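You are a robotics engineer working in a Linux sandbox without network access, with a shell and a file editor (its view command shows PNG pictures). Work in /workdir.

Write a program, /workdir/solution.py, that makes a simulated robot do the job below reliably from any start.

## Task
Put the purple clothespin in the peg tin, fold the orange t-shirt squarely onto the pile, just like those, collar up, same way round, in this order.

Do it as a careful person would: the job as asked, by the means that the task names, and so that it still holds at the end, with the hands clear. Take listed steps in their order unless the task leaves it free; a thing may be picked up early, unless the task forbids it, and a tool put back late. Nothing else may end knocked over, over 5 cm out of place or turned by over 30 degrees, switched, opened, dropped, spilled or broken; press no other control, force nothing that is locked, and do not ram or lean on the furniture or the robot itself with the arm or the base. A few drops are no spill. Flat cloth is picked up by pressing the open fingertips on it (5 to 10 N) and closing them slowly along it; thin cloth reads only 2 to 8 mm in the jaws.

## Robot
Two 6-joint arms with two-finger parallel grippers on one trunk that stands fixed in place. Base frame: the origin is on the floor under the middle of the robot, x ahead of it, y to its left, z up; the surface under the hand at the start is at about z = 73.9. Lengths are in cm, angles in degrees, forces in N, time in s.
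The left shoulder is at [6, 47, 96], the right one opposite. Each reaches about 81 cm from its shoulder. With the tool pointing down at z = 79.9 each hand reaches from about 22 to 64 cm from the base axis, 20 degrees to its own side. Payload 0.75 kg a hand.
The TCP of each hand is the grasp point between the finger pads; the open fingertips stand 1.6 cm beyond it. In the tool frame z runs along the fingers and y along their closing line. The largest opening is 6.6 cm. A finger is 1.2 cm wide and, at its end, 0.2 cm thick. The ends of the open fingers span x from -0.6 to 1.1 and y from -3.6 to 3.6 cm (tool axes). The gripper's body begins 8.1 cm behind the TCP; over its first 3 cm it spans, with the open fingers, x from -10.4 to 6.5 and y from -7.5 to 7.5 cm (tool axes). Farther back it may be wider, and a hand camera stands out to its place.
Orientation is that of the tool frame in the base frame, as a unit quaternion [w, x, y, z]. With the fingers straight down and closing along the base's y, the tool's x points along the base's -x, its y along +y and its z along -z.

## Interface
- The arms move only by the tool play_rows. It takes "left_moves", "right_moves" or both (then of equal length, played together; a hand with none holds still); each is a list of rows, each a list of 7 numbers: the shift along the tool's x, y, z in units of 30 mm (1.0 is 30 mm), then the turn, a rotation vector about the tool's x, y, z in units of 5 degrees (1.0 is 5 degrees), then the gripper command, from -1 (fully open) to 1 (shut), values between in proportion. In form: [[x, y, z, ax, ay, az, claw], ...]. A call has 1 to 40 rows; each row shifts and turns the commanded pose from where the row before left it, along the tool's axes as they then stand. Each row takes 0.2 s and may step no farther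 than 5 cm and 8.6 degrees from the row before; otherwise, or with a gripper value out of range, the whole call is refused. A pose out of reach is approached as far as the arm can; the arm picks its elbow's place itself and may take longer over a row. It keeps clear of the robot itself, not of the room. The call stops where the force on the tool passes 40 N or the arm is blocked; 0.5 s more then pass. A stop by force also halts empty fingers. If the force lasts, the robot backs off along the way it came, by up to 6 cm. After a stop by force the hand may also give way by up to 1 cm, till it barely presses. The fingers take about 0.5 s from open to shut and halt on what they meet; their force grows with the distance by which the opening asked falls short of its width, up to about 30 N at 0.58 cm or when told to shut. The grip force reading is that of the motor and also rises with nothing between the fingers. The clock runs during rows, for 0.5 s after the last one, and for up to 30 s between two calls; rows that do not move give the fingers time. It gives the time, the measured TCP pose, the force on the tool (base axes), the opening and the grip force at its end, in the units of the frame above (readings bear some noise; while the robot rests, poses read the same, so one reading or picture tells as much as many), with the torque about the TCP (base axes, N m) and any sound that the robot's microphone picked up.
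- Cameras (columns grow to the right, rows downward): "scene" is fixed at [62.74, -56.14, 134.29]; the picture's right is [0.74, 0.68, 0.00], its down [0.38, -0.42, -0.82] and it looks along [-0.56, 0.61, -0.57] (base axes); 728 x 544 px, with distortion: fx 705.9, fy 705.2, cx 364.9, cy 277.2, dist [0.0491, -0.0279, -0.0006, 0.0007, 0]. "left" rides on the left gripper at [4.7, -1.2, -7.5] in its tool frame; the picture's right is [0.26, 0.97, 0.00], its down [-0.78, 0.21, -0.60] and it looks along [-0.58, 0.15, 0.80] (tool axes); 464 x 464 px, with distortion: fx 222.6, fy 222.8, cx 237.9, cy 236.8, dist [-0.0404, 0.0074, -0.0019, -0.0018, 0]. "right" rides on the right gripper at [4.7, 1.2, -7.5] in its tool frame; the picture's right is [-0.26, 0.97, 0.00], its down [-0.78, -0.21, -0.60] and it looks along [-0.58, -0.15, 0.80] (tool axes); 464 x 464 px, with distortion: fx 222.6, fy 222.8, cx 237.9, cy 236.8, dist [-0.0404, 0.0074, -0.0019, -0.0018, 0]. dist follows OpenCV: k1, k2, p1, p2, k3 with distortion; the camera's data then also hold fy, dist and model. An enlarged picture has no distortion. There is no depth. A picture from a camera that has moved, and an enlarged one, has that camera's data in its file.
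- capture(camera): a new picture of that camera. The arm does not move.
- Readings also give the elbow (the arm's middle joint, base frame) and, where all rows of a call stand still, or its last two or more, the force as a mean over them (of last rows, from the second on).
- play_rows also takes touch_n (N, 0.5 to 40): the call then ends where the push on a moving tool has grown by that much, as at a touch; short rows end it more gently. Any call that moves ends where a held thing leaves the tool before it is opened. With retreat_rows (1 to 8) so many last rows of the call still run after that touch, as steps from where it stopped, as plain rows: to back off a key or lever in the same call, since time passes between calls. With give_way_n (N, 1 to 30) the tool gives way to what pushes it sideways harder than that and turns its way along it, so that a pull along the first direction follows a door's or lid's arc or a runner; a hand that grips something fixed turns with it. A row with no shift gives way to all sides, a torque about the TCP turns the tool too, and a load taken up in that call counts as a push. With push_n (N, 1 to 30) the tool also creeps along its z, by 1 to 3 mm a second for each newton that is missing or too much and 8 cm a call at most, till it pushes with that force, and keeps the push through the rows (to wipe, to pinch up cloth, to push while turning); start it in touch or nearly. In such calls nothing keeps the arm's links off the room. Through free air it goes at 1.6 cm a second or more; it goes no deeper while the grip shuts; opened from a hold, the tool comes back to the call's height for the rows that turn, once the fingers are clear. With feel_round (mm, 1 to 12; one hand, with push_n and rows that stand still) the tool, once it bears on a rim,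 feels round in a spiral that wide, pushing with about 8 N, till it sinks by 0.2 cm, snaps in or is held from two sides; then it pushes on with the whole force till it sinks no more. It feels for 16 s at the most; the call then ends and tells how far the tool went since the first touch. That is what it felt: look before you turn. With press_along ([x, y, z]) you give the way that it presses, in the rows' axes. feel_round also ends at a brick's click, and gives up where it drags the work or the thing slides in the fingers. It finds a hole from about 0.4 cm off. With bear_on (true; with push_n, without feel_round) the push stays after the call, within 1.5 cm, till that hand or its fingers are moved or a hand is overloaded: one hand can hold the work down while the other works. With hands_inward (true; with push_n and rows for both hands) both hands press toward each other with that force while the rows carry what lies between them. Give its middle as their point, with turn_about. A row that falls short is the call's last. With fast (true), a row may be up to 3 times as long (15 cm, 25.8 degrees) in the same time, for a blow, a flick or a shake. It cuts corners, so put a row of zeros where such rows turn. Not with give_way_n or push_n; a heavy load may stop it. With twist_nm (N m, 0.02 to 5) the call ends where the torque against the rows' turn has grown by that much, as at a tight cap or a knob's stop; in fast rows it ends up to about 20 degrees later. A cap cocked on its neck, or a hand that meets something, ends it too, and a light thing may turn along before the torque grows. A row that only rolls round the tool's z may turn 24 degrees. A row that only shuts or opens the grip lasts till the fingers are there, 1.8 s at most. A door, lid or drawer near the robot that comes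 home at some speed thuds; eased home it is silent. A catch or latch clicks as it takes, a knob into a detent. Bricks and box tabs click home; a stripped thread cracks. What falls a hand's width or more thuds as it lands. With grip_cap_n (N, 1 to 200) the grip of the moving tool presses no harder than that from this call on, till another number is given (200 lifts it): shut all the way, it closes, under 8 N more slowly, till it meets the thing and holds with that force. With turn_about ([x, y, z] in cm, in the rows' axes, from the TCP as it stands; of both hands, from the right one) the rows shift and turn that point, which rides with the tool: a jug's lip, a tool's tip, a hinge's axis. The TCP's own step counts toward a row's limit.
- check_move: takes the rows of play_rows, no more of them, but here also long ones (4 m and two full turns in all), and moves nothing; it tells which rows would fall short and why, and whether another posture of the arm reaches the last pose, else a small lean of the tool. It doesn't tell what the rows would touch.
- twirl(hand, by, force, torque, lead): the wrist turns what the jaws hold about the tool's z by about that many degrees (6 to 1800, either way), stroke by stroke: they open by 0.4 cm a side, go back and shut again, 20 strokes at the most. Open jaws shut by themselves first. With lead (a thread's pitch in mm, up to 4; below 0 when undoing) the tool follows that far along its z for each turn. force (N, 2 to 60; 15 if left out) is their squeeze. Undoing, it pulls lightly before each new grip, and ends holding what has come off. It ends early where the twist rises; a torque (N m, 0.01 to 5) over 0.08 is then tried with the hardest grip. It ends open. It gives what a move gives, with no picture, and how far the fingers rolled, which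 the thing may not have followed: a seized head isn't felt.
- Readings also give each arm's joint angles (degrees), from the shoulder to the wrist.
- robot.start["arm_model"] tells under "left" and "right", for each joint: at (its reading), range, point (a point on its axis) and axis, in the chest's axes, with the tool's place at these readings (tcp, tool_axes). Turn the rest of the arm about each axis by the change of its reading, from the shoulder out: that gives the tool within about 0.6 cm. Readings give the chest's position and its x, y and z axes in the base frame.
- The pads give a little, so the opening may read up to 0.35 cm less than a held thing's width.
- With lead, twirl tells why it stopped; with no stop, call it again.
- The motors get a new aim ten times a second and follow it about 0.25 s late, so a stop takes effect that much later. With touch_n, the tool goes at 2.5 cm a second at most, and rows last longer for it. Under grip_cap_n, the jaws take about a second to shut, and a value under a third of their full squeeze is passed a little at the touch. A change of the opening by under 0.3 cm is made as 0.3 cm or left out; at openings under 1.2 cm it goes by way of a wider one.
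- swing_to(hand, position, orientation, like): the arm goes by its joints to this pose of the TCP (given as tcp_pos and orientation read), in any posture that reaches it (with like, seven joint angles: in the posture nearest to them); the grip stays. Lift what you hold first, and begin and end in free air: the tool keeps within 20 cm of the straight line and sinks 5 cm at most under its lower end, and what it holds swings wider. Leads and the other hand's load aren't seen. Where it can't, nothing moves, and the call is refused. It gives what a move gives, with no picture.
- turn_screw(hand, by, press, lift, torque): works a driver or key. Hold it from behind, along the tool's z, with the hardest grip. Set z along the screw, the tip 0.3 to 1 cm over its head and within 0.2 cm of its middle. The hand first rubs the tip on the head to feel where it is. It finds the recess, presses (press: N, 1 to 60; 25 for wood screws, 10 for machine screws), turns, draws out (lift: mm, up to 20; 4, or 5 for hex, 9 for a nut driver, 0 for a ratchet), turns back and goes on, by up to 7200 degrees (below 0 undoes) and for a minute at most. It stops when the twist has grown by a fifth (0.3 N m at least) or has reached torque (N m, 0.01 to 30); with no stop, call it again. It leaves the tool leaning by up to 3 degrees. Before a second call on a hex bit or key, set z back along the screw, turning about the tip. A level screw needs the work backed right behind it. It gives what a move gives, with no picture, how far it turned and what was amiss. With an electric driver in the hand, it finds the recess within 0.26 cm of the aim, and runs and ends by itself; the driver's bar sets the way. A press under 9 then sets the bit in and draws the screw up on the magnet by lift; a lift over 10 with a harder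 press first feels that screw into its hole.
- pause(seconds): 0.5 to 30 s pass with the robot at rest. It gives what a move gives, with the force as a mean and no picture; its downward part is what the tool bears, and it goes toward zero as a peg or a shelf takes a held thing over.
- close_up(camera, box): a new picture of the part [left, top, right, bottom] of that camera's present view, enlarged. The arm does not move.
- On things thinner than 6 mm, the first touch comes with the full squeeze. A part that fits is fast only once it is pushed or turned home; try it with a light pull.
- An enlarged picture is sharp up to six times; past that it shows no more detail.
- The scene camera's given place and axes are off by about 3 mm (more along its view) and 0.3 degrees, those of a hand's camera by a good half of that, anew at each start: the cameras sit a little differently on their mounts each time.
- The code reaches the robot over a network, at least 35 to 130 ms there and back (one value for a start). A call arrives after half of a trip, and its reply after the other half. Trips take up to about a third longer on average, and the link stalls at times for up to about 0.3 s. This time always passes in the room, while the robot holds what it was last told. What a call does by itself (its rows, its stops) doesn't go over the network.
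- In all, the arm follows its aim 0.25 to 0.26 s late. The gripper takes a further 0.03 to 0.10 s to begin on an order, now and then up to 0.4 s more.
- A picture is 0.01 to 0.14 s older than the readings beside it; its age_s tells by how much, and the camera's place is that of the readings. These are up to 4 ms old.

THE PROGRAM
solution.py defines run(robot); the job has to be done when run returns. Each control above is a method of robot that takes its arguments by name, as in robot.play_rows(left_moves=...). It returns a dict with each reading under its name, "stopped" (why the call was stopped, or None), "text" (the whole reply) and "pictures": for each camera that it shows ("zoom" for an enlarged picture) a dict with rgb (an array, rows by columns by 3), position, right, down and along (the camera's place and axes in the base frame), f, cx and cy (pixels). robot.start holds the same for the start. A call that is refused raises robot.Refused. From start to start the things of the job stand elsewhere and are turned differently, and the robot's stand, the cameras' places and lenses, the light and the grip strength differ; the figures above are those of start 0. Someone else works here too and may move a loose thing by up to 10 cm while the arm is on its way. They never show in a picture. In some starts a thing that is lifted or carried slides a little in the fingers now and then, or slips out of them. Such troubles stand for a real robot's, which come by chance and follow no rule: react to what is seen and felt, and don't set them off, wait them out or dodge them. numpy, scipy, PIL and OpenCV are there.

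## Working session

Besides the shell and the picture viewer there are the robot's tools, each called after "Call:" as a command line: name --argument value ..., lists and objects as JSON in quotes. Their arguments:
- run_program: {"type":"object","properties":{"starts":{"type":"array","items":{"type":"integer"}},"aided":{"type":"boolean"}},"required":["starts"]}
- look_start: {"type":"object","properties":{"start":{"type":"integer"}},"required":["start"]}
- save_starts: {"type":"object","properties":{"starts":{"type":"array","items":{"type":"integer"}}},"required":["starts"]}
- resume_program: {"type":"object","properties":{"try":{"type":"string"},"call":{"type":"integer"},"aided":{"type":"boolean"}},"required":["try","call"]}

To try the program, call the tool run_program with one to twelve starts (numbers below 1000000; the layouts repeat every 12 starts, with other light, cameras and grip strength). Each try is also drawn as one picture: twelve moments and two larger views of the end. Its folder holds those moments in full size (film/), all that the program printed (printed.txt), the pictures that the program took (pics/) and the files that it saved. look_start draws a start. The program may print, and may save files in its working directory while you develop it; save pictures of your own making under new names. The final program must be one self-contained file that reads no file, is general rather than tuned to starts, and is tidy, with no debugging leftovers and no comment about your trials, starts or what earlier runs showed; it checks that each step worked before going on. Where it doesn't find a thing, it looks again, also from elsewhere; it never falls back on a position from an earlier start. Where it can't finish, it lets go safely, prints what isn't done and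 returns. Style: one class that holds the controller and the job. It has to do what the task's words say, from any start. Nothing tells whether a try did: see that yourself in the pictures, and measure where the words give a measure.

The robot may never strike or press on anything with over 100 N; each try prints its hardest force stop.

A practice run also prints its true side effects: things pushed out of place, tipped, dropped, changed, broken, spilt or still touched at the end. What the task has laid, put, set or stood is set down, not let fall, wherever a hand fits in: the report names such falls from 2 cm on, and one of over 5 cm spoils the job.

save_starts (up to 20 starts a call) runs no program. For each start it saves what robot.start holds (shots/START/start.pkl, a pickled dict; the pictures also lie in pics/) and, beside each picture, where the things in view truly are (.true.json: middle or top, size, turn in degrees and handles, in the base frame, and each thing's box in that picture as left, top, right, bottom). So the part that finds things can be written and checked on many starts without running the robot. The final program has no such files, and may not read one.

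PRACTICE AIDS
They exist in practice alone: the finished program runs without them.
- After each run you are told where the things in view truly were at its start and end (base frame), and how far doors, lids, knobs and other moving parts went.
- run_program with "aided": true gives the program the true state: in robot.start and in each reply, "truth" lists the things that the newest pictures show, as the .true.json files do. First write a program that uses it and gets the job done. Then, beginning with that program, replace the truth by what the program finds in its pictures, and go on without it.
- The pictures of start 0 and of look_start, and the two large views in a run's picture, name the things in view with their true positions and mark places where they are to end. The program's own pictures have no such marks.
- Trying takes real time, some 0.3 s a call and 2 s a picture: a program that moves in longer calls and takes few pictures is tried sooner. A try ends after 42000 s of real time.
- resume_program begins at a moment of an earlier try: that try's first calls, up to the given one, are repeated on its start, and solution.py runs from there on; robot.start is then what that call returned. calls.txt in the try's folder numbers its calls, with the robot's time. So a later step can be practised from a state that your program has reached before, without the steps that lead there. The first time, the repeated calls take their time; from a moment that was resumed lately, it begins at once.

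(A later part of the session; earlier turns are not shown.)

View /workdir/pics/a.png

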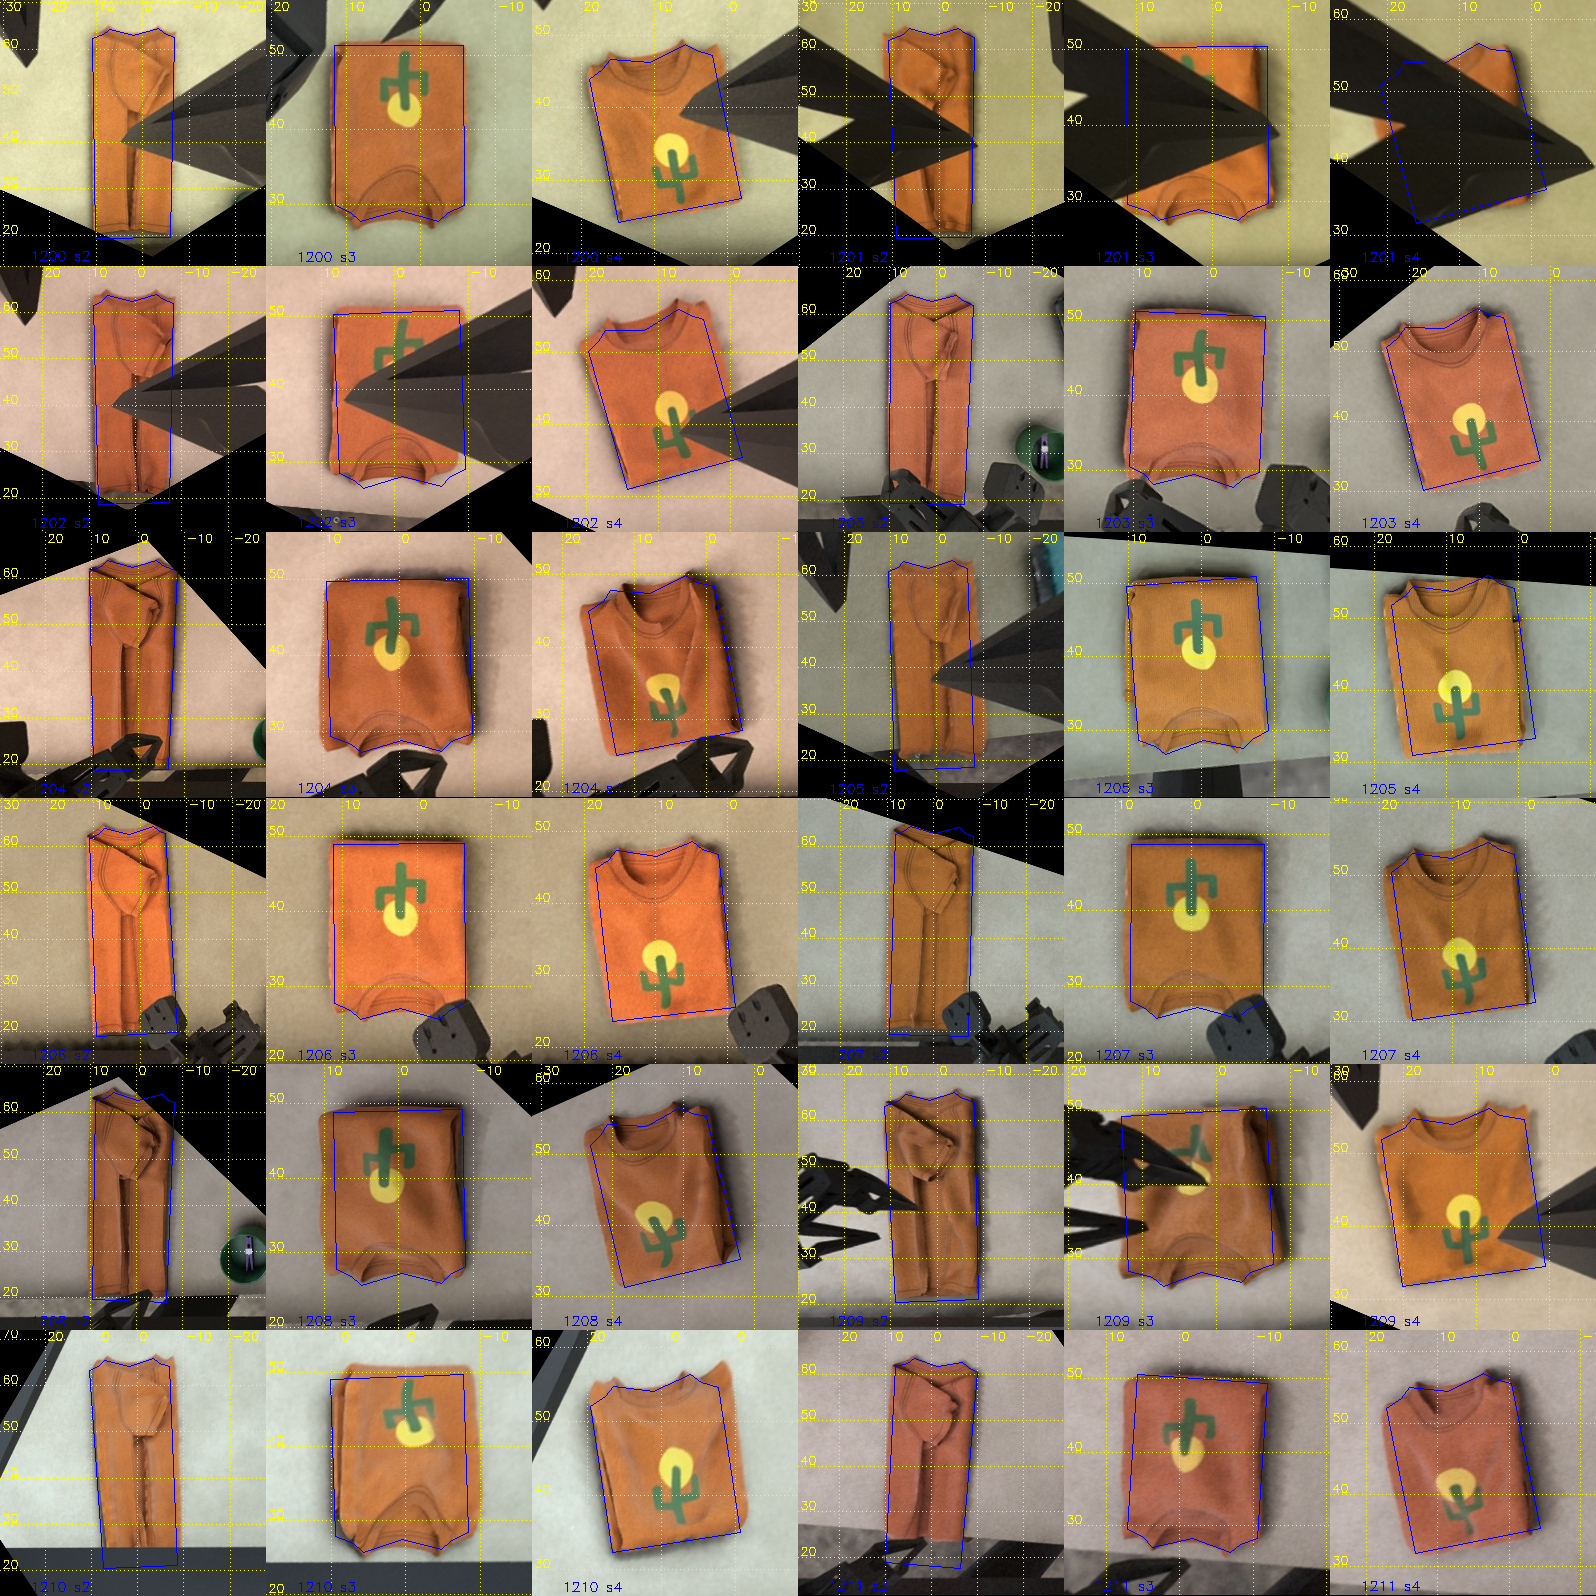

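```bash
cd /workdir && ls && wc -l src/*.py && cat src/a_head.py
```

```text
dev
pics
runs
shots
solution.py
src
start0
   281 src/a_head.py
   294 src/b_ctl.py
   413 src/c_job.py
   988 src/core.py
    61 src/d_dev.py
    12 src/mk.py
    10 src/x_chk.py
    13 src/x_dry.py
    14 src/x_look.py
    17 src/x_snap.py
    17 src/x_t.py
  2120 total
"""Put the purple clothespin in the peg tin, then fold the orange t-shirt onto the pile.

Lengths are in cm and angles in degrees. A hand's place is that of its fingertips. A flat
thing's pose is (x, y, yaw); in its own axes u runs towards the collar and v to the left.
"""
import cv2
import numpy as np
from scipy.optimize import least_squares
from scipy.spatial.transform import Rotation

SIDE = {"left": 1, "right": -1}
HAND = {1: "left", -1: "right"}
SHOULDER = {hand: np.array([6., 47. * side, 96.]) for hand, side in SIDE.items()}
DOWN = Rotation.from_matrix(np.diag([-1., 1., -1.]))
UP = np.array([0., 0., 1.])
LEVEL = np.array([1., 1., 0.])
TIP = 1.6                                   # from the TCP to the fingertips
OPEN = 6.6
UPPER_ARM, FOREARM, WRIST = 30.6, 29.9, 21.6
FLAT_SIDE = [(0, 16.65), (26.5, 16.65), (24.9, 20.3), (34.4, 25.5), (40.8, 14)]
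COLLAR = [(43.8, 6.6), (45, 5.3), (43.5, 0), (45, -5.3), (43.8, -6.6)]
NECK = 43.5                                 # from the hem to the back of the collar
PILE_LENGTH, PILE_WIDTH, PILE_HEIGHT = 21.4, 18.9, 4.1
TIN_RADIUS, TIN_HEIGHT = 5.15, 4.


# ---------------------------------------------------------------- geometry

def heading(angle):
    return np.array([np.cos(np.radians(angle)), np.sin(np.radians(angle)), 0.])


def angle_of(vector):
    return np.degrees(np.arctan2(vector[1], vector[0]))


def wrapped(angle, period=360.):
    return (angle + period / 2) % period - period / 2


def placed(pose, points):
    """Points (u, v) of a flat thing in the base frame, at height 0."""
    axes = np.array([heading(pose[2]), heading(pose[2] + 90)])
    return np.asarray(points, float) @ axes + [pose[0], pose[1], 0.]


def pose_of(points):
    """The middle of the points and the heading of their long axis."""
    middle = points.mean(0)
    return np.r_[middle[:2], angle_of(np.linalg.svd(points - middle, full_matrices=False)[2][0])]


def shirt_outline(shape):
    """shape: the hem's pose, then a side and its half widths at hem and shoulder per fold."""
    sides = {1: FLAT_SIDE, -1: FLAT_SIDE}
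    for side, at_hem, at_shoulder in np.reshape(shape[3:], (-1, 3)):
        sides[round(side)] = [(0, at_hem), (46.3 - .38 * at_shoulder, at_shoulder)]
    return placed(shape, sides[1] + COLLAR + [(u, -v) for u, v in sides[-1][::-1]])


def packet_outline(shape):
    """shape: the pose of a folded shirt's middle, its length up to the neck, and its width."""
    end, edge = shape[3] / 2, shape[4] / 2
    collar = [(u - NECK + end, v) for u, v in COLLAR]
    return placed(shape, [(-end, edge), (end - .7, edge), *collar, (end - .7, -edge), (-end, -edge)])


def tin_outline(middle):
    return np.array([[*middle, 0.] + TIN_RADIUS * heading(a) for a in range(0, 360, 20)])


def outside(points, outline):
    """Level distance of the points from an outline, negative within it."""
    a = outline[:, :2]
    edge = np.roll(a, -1, 0) - a
    d = points[:, None, :2] - a
    along = np.clip((d * edge).sum(-1) / (edge * edge).sum(-1), 0, 1)
    distance = np.linalg.norm(d - along[..., None] * edge, axis=-1).min(1)
    spans = (d[..., 1] >= 0) != (d[..., 1] >= edge[:, 1])
    before = (d[..., 0] * edge[:, 1] < d[..., 1] * edge[:, 0]) == (edge[:, 1] > 0)
    return np.where((spans & before).sum(1) % 2, -distance, distance)


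def curve(start, start_heading, end, end_heading, count):
    """Points and headings along a smooth curve between two level poses."""
    t = np.linspace(0, 1, count + 1)[1:, None]
    chord = end - start
    a, b = (np.linalg.norm(chord) * heading(h) for h in (start_heading, end_heading))
    c2, c3 = 3 * chord - 2 * a - b, a + b - 2 * chord
    return start + a * t + c2 * t**2 + c3 * t**3, angle_of((a + 2 * c2 * t + 3 * c3 * t**2).T)


def leaned(turn, lean, toward):
    """The orientation with its fingers swung by lean toward that heading."""
    return Rotation.from_rotvec(np.radians(lean) * heading(toward - 90)) * turn


def tool(yaw=0., lean=0., toward=0.):
    """Fingers down, the camera looking along yaw and the jaws closing across it."""
    return leaned(Rotation.from_euler("z", yaw, degrees=True) * DOWN, lean, toward)


def azimuth(hand, tip):
    return angle_of(tip - SHOULDER[hand])


def spare_reach(hand, tip, turn):
    wrist = tip - WRIST * turn.apply(UP) - SHOULDER[hand]
    out, up = np.hypot(wrist[0], wrist[1]), wrist[2]
    lowest = np.radians(10.)
    if np.arctan2(up, out) > lowest:
        return UPPER_ARM + FOREARM - np.hypot(out, up)
    return FOREARM - np.hypot(max(out - UPPER_ARM * np.cos(lowest), 0), up - UPPER_ARM * np.sin(lowest))


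def reaching(hand, tip, turn, spare=.6, toward=None):
    """The orientation, leaned no more than the arm needs to get there."""
    toward = azimuth(hand, tip) if toward is None else toward
    for lean in np.arange(0, 50, .5):
        result = leaned(turn, lean, toward)
        if spare_reach(hand, tip, result) >= spare:
            break
    return result


def base_lean(tip):
    """How far the fingers must point back for the gripper to clear the robot's base."""
    return np.clip((27. - tip[0]) * 5, 0, 28)


# ---------------------------------------------------------------- pictures

def lens(picture):
    matrix = np.array([[picture["f"], 0, picture["cx"]],
                       [0, picture.get("fy", picture["f"]), picture["cy"]], [0, 0, 1.]])
    return matrix, np.array(picture.get("dist", np.zeros(5)), float)


def axes_of(picture):
    return np.array([picture["right"], picture["down"], picture["along"]], float)


def sample(picture, image, points):
    """What the image shows at a grid of points; 0 where they are out of view."""
    local = (points - picture["position"]) @ axes_of(picture).T
    x, y = (local[..., i] / np.maximum(local[..., 2], 1e-3) for i in (0, 1))
    matrix, (k1, k2, p1, p2, k3) = lens(picture)
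    r = np.minimum(x * x + y * y, 3)
    gain = 1 + k1 * r + k2 * r**2 + k3 * r**3
    column = matrix[0, 0] * (x * gain + 2 * p1 * x * y + p2 * (r + 2 * x * x)) + matrix[0, 2]
    row = matrix[1, 1] * (y * gain + p1 * (r + 2 * y * y) + 2 * p2 * x * y) + matrix[1, 2]
    column, row = (np.where(r < 3, c, -9).astype(np.float32) for c in (column, row))
    return cv2.remap(image, column, row, cv2.INTER_LINEAR)


def table_grid(height, step):
    x, y = np.mgrid[18:78:step, -72:72:step]
    return np.dstack([x, y, np.full_like(x, height)])


def morphed(mask, operation, size):
    return cv2.morphologyEx(mask.astype(np.uint8), operation, np.ones((size, size), np.uint8))


def colour_masks(picture):
    """The picture's pixels sorted by their tint against that of the table."""
    logs = np.log(cv2.GaussianBlur(picture["rgb"].astype(np.float32), (0, 0), .8) + 6)
    seen = sample(picture, logs, table_grid(74., .5)).reshape(-1, 3)
    seen = seen[seen.min(1) > 1]
    if not len(seen):
        seen = logs.reshape(-1, 3)
    pale = seen.min(1)
    logs -= np.median(seen[pale > np.percentile(pale, 95) - .25], 0)
    red, blue, light = logs[..., 0] - logs[..., 1], logs[..., 2] - logs[..., 1], logs.max(-1)
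    strong = red[(red > .33) & (light > -.5)]
    orange = red > .68 * (np.median(strong) if len(strong) > 200 else .45)
    teal = blue > .25 * red + .07
    masks = {"shirt": (orange & (blue < 0) & (light > -1.1)) | ((blue < -.5) & (light > -.15)),
             "peg": (blue > .2) & (red > .03) & (light > -1.) | (blue > .34) & (red > .08),
             "tin": (red < -.13) & ~teal,
             "pile": (red < -.28) & teal,
             "dark": morphed((light < -.8) & (abs(red) < .17), cv2.MORPH_OPEN, 5),
             "plain": morphed((light > -.8) & (abs(red) < .15) & (abs(blue) < .2), cv2.MORPH_OPEN, 3)}
    return {name: mask.astype(np.uint8) for name, mask in masks.items()}


def patches(view, thing, height, least, most):
    """The thing's colour patches of that area in cm², largest first, as points at that height."""
    step = .2
    grid = table_grid(height, step)
    mask = sample(view, view[thing] * 255, grid) > 127
    count, labels = cv2.connectedComponents(morphed(mask, cv2.MORPH_DILATE, 13))
    found = [grid[mask & (labels == i)] for i in range(1, count)]
    return sorted((p for p in found if least <= len(p) * step**2 <= most), key=len, reverse=True)


def border_rays(view, thing):
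    """Rays through the thing's border, leaving out where an arm or the frame cuts it."""
    contours, _ = cv2.findContours(morphed(view[thing], cv2.MORPH_OPEN, 3),
                                   cv2.RETR_EXTERNAL, cv2.CHAIN_APPROX_NONE)
    ground = view["plain"] | view["pile"] if thing == "shirt" else view["plain"]
    free = morphed(ground, cv2.MORPH_DILATE, 9) > morphed(view["dark"], cv2.MORPH_DILATE, 9)
    free[:3] = free[-3:] = free[:, :3] = free[:, -3:] = False
    pixels = [p for c in contours if len(c) > 50 for p in c[:, 0] if free[p[1], p[0]]]
    if not pixels:
        return np.zeros((0, 3))
    flat = cv2.undistortPoints(np.array(pixels, float)[:, None], *lens(view))[:, 0]
    rays = np.c_[flat, np.ones(len(flat))] @ axes_of(view)
    return rays[rays[:, 2] < -.2]


def hits(eye, rays, height):
    return eye + rays * ((height - eye[2]) / rays[:, 2:])


def fit(views, thing, outline, guess, spread, heights, window=8., least_x=0.):
    """Fit outline(shape) to the thing's border, allowing each camera its own small error.

    Gives the shape, each camera's angular error, the share of the outline that was seen,
    and the share of the border that lies well outside the outline.
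    """
    guess, size = np.array(guess, float), len(guess)
    borders = []
    for view in views:
        rays = border_rays(view, thing)
        points = hits(view["position"], rays, np.mean(heights))
        near = (abs(outside(points, outline(guess))) < window) & (points[:, 0] > least_x)
        _, spaced = np.unique(np.round(points[near, :2] / .8), axis=0, return_index=True)
        borders.append(rays[near][spaced])

    def seen(x):
        layers = [[] for _ in heights]
        for view, rays, error in zip(views, borders, x[size:].reshape(-1, 6)):
            turn = Rotation.from_rotvec(np.radians(error[:3])).as_matrix()
            eye = view["pivot"] + turn @ (view["position"] - view["pivot"]) + error[3:]
            for layer, height in zip(layers, heights):
                layer.append(hits(eye, rays @ turn.T, height))
        points = np.array([np.vstack(layer) for layer in layers])
        misses = np.array([outside(layer, outline(x[:size])) for layer in points])
        return points[misses.argmin(0), np.arange(points.shape[1])], misses.min(0)

    def residuals(x, scale):
        misses = seen(x)[1]
        return np.r_[np.sign(misses) * scale * np.sqrt(np.log1p((misses / scale)**2)) / .6, (x - prior) / doubt]

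    x = prior = np.r_[guess, np.zeros(6 * len(views))]
    doubt = np.concatenate([spread] + [np.repeat(view["doubt"], 3) for view in views])
    for scale in (4., .6):
        x = least_squares(residuals, x, args=(scale,), x_scale=doubt, max_nfev=20).x
    points, misses = seen(x)
    if len(points) < 8:
        return guess, np.zeros((len(views), 3)), 0., 0.
    corners = outline(x[:size])
    rim = np.vstack([np.linspace(a, b, int(np.linalg.norm(b - a)) + 1, endpoint=False)
                     for a, b in zip(corners, np.roll(corners, -1, 0))])
    covered = np.linalg.norm((rim[rim[:, 0] > least_x, None] - points)[..., :2], axis=-1).min(1) < 1.3
    return x[:size], x[size:].reshape(-1, 6)[:, :3], covered.mean(), (misses > 2.5).mean()


def landmark_shift(picture, outline, at, search=3.5, window=3.2, step=.1):
    """How far the cloth's outline round a landmark lies from its expected place, seen close up."""
    n, k = int((window + search) / step), int(window / step)
    a, b = np.mgrid[-n:n + 1, -n:n + 1] * step
    image = sample(picture, picture["rgb"], at + np.dstack([a, b, 0 * a]))
    logs, light = np.log(image.astype(np.float32) + 6), image.max(-1)
    redness = cv2.GaussianBlur(logs[..., 0] - .7 * logs[..., 1] - .3 * logs[..., 2], (0, 0), 1)
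    lit = light >= .5 * np.percentile(light, 90)
    low, high = np.percentile(redness[lit], [8, 92])
    cloth = (redness > low + max(.17, .45 * (high - low))) & (light > 45)
    label = np.where(cloth, 1., -1. * morphed(lit | cloth, cv2.MORPH_ERODE, 5)).astype(np.float32)
    disc = np.hypot(a, b)[n - k:n + k + 1, n - k:n + k + 1] <= window
    known = cv2.matchTemplate(abs(label), disc.astype(np.float32), cv2.TM_CCORR)
    scores = []
    for yaw in (0, -5, 5, -10, 10):
        corners = Rotation.from_euler("z", yaw, degrees=True).apply(outline - at)[:, 1::-1] / step + k
        inside = cv2.fillPoly(np.zeros(disc.shape, np.uint8), [np.round(corners * 16).astype(np.int32)], 1, shift=4)
        match = cv2.matchTemplate(label, ((inside * 2. - 1) * disc).astype(np.float32), cv2.TM_CCORR)
        scores.append((match - .85 * known) / disc.sum() - .003 * (a * a + b * b)[k:-k, k:-k] - .001 * abs(yaw))
    _, i, j = np.unravel_index(np.argmax(scores), np.shape(scores))
    return np.array([i - n + k, j - n + k, 0]) * step
```

```bash
cd /workdir && cat src/b_ctl.py
```

```text
class Laundry:
    """The controller and the job."""

    def __init__(self, robot):
        self.robot = robot
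        self.reading = robot.start
        self.aim = {hand: self.pose(hand) for hand in SIDE}
        self.gap = dict.fromkeys(SIDE, OPEN)
        self.table = 73.9       # as told, until it has been touched
        self.squint = {}        # each hand camera's angular error, in its arm's axes
        self.free = 1           # the side away from the pile
        self.tin = self.pile = self.shirt = self.packet = None

    # ------------------------------------------------------------ moving

    def pose(self, hand):
        w, x, y, z = self.reading[hand + "_orientation"]
        turn = Rotation.from_quat([x, y, z, w])
        return np.array(self.reading[hand + "_tcp_pos"], float) + TIP * turn.apply(UP), turn

    def tip(self, hand):
        return self.pose(hand)[0]

    def at(self, pose, u, v, height=0.):
        return placed(pose, (u, v)) + (self.table + height) * UP

    def holds(self, *hands, width=.08):
        gaps = [(self.reading[h + "_finger_gap"], self.reading[h + "_grasp_force"]) for h in hands]
        return all(gap >= width and (force >= 3 or gap >= .3) for gap, force in gaps)

    def rows(self, hand, path):
        tip, turn = self.aim[hand]
        tcp, rows = tip - TIP * turn.apply(UP), []
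        for tip, new_turn, gap in path:
            new_tcp = tip - TIP * new_turn.apply(UP)
            shift, twist = turn.inv().apply(new_tcp - tcp), (turn.inv() * new_turn).as_rotvec()
            rows.append(np.r_[shift / 3, np.degrees(twist) / 5, np.clip(1 - 2 * gap / OPEN, -1, 1)].tolist())
            tcp, turn = new_tcp, new_turn
        return rows

    def play(self, paths, **options):
        """Play each hand's rows of (tip, turn, gap); False if they were cut short."""
        for first in range(0, max(map(len, paths.values())), 40):
            parts = {hand: path[first:first + 40] for hand, path in paths.items()}
            moves = {hand + "_moves": self.rows(hand, part) for hand, part in parts.items()}
            self.reading = self.robot.play_rows(**moves, **options)
            lags = {hand: self.tip(hand) - part[-1][0] for hand, part in parts.items()}
            cut_short = self.reading["stopped"] or ("hand out of reach" in self.reading["text"]
                                                    and max(map(np.linalg.norm, lags.values())) > 2)
            for hand, lag in lags.items():
                tip, turn, self.gap[hand] = parts[hand][-1]
                if cut_short:
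                    tip, turn = self.pose(hand)
                elif "push_n" in options:
                    way = turn.apply(options["press_along"])
                    tip = tip + way * (lag @ way + .1 * options["push_n"])
                elif lag[2] < 0 or self.reading[hand + "_force"][2] < 2:
                    tip = tip + (lag[2] - np.clip(lag[2], -.6, .2)) * UP
                self.aim[hand] = tip, turn
            if cut_short:
                return False
        return True

    def move(self, ways, step=4., rest=0, **options):
        """Move hands together through waypoints (tip, turn, gap); what is left out stays."""
        paths = {hand: [(*self.aim[hand], self.gap[hand])] for hand in ways}
        for stops in zip(*ways.values()):
            legs, count = {}, 1
            for hand, stop in zip(ways, stops):
                last = paths[hand][-1]
                tip, turn, gap = (old if new is None else new for new, old in zip([*stop, None, None], last))
                turn = reaching(hand, tip, turn, .3)
                shift, twist = tip - last[0], (turn * last[1].inv()).as_rotvec()
                legs[hand] = last, shift, twist, gap
                count = max(count, np.linalg.norm(shift) / step, np.degrees(np.linalg.norm(twist)) / 8.3)
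            for hand, (last, shift, twist, gap) in legs.items():
                paths[hand] += [(last[0] + t * shift, Rotation.from_rotvec(t * twist) * last[1], gap)
                                for t in np.linspace(0, 1, int(np.ceil(count)) + 1)[1:]]
        return self.play({hand: path[1:] + path[-1:] * rest for hand, path in paths.items()}, **options)

    def settle(self, goals, axes=1., tries=2):
        """Make up for the way by which the soft joints trail their aim."""
        for _ in range(tries):
            errors = {hand: (goal - self.tip(hand)) * axes for hand, goal in goals.items()}
            ways = {hand: [(self.aim[hand][0] + .9 * error,)] for hand, error in errors.items()
                    if .35 < np.linalg.norm(error) < 4}
            if not ways or not self.move(ways, step=1.5):
                return

    def pushing(self, hands, force):
        down = np.mean([self.aim[hand][1].inv().apply(-UP) for hand in hands], 0)
        return {"push_n": force, "press_along": (down / np.linalg.norm(down)).tolist()}

    def press(self, hands, force=5):
        """Sink until the fingertips bear on what is under them."""
        for count in [5] + [3] * 9:
            before = {hand: self.tip(hand)[2] for hand in hands}
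            self.play({h: [(*self.aim[h], self.gap[h])] * count for h in hands}, **self.pushing(hands, force))
            hands = [h for h in hands if self.reading[h + "_force"][2]
                     < np.interp(before[h] - self.tip(h)[2], [.05, .2, .6], [1.5, 3.5, 4.5])]
            if not hands:
                return

    def ease_off(self, hand, clearance):
        """Rise from a press until the fingertips are just clear."""
        height = self.tip(hand)[2] + clearance
        for step in [.5] + [.3] * 7:
            self.move({hand: [(self.aim[hand][0] + step * UP,)]})
            if self.tip(hand)[2] >= height and self.reading[hand + "_force"][2] < 1.5:
                return

    def rise(self, hands, height):
        ways = {hand: [(self.aim[hand][0] * LEVEL + (self.table + height) * UP,)] for hand in hands
                if self.aim[hand][0][2] < self.table + height - 1}
        if ways:
            self.move(ways)

    def park(self, *hands):
        self.rise(hands, 10)
        self.move({h: [(np.array([36, 38 * SIDE[h], self.table + 26]), tool(), OPEN)] for h in hands})

    def carry(self, ways, committed=None):
        """Carry cloth through the waypoints, passing over any that an arm falls short of.

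        If a hand loses it before the waypoint committed, it is taken back the same way and the
        result is False; later it falls into place. Without committed, a loss ends the move.
        """
        hand, first = next(iter(ways)), 0
        while first < len(ways[hand]):
            arrived = self.move({h: way[first:] for h, way in ways.items()}, step=2.5, rest=1)
            reached = first + np.argmin([np.linalg.norm(stop[0] - self.tip(hand)) for stop in ways[hand][first:]])
            if not self.holds(*ways):
                onward = committed is not None and reached >= committed
                if committed is not None:
                    self.move({h: way[reached::1 if onward else -1] for h, way in ways.items()}, step=2.5)
                return onward
            if "force" in (self.reading["stopped"] or ""):
                raise RuntimeError("something is in the arm's way")
            first = len(ways[hand]) if arrived else reached + 1
        return True

    def let_go(self, sweeps, gap=1.3):
        """Open a little and draw the fingers off the cloth along each hand's sweep."""
        self.move({hand: [(None, None, gap)] * 2 + [(self.aim[hand][0] + sweep,),
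                                                    (self.aim[hand][0] + 1.15 * sweep + 4 * UP,)]
                   for hand, sweep in sweeps.items()}, step=1.3)

    # ------------------------------------------------------------ looking

    def picture(self, camera):
        """A new picture, with the camera's known error taken out and the doubt that remains."""
        picture = dict(self.robot.capture(camera=camera)["pictures"][camera])
        eye = np.array(picture["position"], float)
        picture.update(position=eye, pivot=eye, doubt=(.3, .3))
        if camera in SIDE:
            picture.update(pivot=self.tip(camera), doubt=(4., .5))
        if camera in self.squint:
            tip = self.tip(camera)
            arm = Rotation.from_euler("z", azimuth(camera, tip), degrees=True)
            turn = Rotation.from_rotvec(np.radians(arm.apply(self.squint[camera])))
            picture.update({axis: turn.apply(picture[axis]) for axis in ("right", "down", "along")},
                           position=tip + turn.apply(eye - tip), doubt=(.8, .4))
        return picture

    def view(self, camera):
        picture = self.picture(camera)
        return {**picture, **colour_masks(picture)}

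    def find(self, thing, height, least, most):
        """The points of the thing's largest patch, looking from more and more places."""
        for spot in (None, (38, 38), (30, 18), (44, 52), (27, 45)):
            if spot:
                self.rise(SIDE, 14)
                self.move({hand: [(np.array([spot[0], spot[1] * side, self.table + 26]), tool(), OPEN)]
                           for hand, side in SIDE.items()}, rest=1)
            found = [patch for camera in ("scene", *SIDE)
                     for patch in patches(self.view(camera), thing, self.table + height, least, most)]
            if found:
                return max(found, key=len)
        raise RuntimeError(f"the {thing} is nowhere to be seen")

    def look_down(self, hand, pose, height):
        self.rise([hand], 14)
        self.move({hand: [(self.at(pose, -3, 0, height), tool(pose[2] - 15 * SIDE[hand], -12, pose[2]), OPEN)]}, rest=1)
        return self.view(hand)

    def survey(self):
        """Views of the middle of the table from all three cameras."""
        self.rise(SIDE, 9)
        self.move({hand: [(np.array([37, 19 * side, self.table + 25]), tool(-40 * side), OPEN)]
                   for hand, side in SIDE.items()}, rest=1)
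        return [self.view(camera) for camera in (*SIDE, "scene")]

    # ------------------------------------------------------------ the clothespin

    def see_tin(self, views):
        """Update the tin's place; False if too little of it shows."""
        found = [patch for view in views for patch in patches(view, "tin", self.table + 2.5, 20, 260)]
        if not found:
            return False
        middle, _, covered, _ = fit(views, "tin", tin_outline, max(found, key=len).mean(0)[:2], [4, 4],
                                    self.table + np.linspace(.2, TIN_HEIGHT, 3), 5)
        self.tin = np.r_[middle, 0.]
        return covered > .25

    def pick_peg(self, hand, peg):
        """Close in on the peg, looking again on the way, and lift it."""
        yaw = azimuth(hand, self.at(peg, 0, 0))
        for height in (10, 4, 4, 4):
            yaw += wrapped(peg[2] - yaw, 180)
            tip = self.at(peg, 0, 0, height)
            self.move({hand: [(tip, tool(yaw, base_lean(tip), 180), OPEN)]}, rest=1)
            found = patches(self.view(hand), "peg", self.table + .8, 2.5, 30)
            if not found:
                return False
            peg = pose_of(found[0])
            if height < 5 and np.linalg.norm(peg[:2] - tip[:2]) < 1.5 and abs(wrapped(peg[2] - yaw, 180)) < 20:
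                break
        else:
            return False
        tip = self.at(peg, 0, 0, 2.5)
        self.move({hand: [(tip, tool(yaw + wrapped(peg[2] - yaw, 180), base_lean(tip), 180), 4.2)]})
        self.settle({hand: tip}, LEVEL)
        self.press([hand])
        touched = self.tip(hand)[2] - 2.1 * abs(self.pose(hand)[1].apply([0, 1, 0])[2])
        if abs(touched - self.table) < 2:
            self.table = touched - .1
        self.ease_off(hand, .25)
        self.move({hand: [(None, None, 0.)]}, rest=5, grip_cap_n=15)
        self.rise([hand], 9)
        return self.holds(hand, width=.6)

    def set_peg_down(self, hand, tip):
        """Lower the peg till it touches and leave it; False if it is caught up too high."""
        self.move({hand: [(self.aim[hand][0] * LEVEL + (tip[2] + 2) * UP,)]}, step=1.5)
        self.settle({hand: tip}, LEVEL, 1)
        self.press([hand])
        down = self.tip(hand)[2] < tip[2] + 1.6
        if down:
            self.move({hand: [(self.aim[hand][0] + .6 * UP, None, 2.8)]}, rest=2)
        self.rise([hand], 10)
        return down

    def lay_peg_in_tin(self, hand):
        for _ in range(5):
            tip = self.at(self.tin, 0, 0, 9.5)
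            self.move({hand: [(tip, tool(0, base_lean(tip), 180))]}, rest=1)
            if not self.holds(hand, width=.6):
                return False
            if not (self.see_tin([self.view(hand)]) or self.see_tin([self.view("scene")])):
                self.move({hand: [(np.array([34, tip[1], self.table + 28]), tool(0, 15, 180))]}, rest=1)
                self.see_tin([self.view(hand), self.view("scene")])
            elif np.linalg.norm(self.tin[:2] - tip[:2]) < 2.5:
                tip = self.at(self.tin, 0, 0, 6.5)
                self.move({hand: [(tip,)]})
                self.settle({hand: tip}, LEVEL)
                if self.holds(hand, width=.6) and self.set_peg_down(hand, self.at(self.tin, 0, 0, .4)):
                    return True
        raise RuntimeError("the clothespin does not go into the tin")

    def pass_peg_on(self, hand):
        """Leave the peg where the other hand reaches it; gives its pose, or None if it was lost."""
        between = np.array([36., 0., self.table])
        self.move({hand: [(between + 7 * UP, tool())]})
        held = self.holds(hand, width=.6)
        if held and not self.set_peg_down(hand, between):
            raise RuntimeError("there is no room to pass the clothespin on")
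        self.park(hand)
        return between * LEVEL if held else None

    def put_peg_away(self):
        self.tin = np.r_[self.find("tin", 2.5, 30, 260).mean(0)[:2], 0.]
        tin_hand, passed = HAND[1 if self.tin[1] > 0 else -1], None
        for _ in range(8):
            peg, passed = pose_of(self.find("peg", .8, 2.5, 30)) if passed is None else passed, None
            if np.linalg.norm(peg[:2] - self.tin[:2]) < TIN_RADIUS - 1:
                return
            near = np.linalg.norm(peg[:2] - SHOULDER[tin_hand][:2]) < 59
            hand = tin_hand if near or peg[1] * SIDE[tin_hand] > 0 else HAND[-SIDE[tin_hand]]
            if self.tip(HAND[-SIDE[hand]])[1] * SIDE[hand] > -35:
                self.park(HAND[-SIDE[hand]])
            if not self.pick_peg(hand, peg):
                self.move({hand: [(self.aim[hand][0] * LEVEL + (self.table + 22) * UP, None, OPEN)]}, rest=1)
            elif hand != tin_hand:
                passed = self.pass_peg_on(hand)
            elif self.lay_peg_in_tin(hand):
                view = self.view(hand)
                self.see_tin([view])
                if all(np.linalg.norm(patch.mean(0)[:2] - self.tin[:2]) < TIN_RADIUS - 1
                       for patch in patches(view, "peg", self.table + 1.2, 1.5, 30)):
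                    return
        raise RuntimeError("the clothespin could not be carried to the tin")
```

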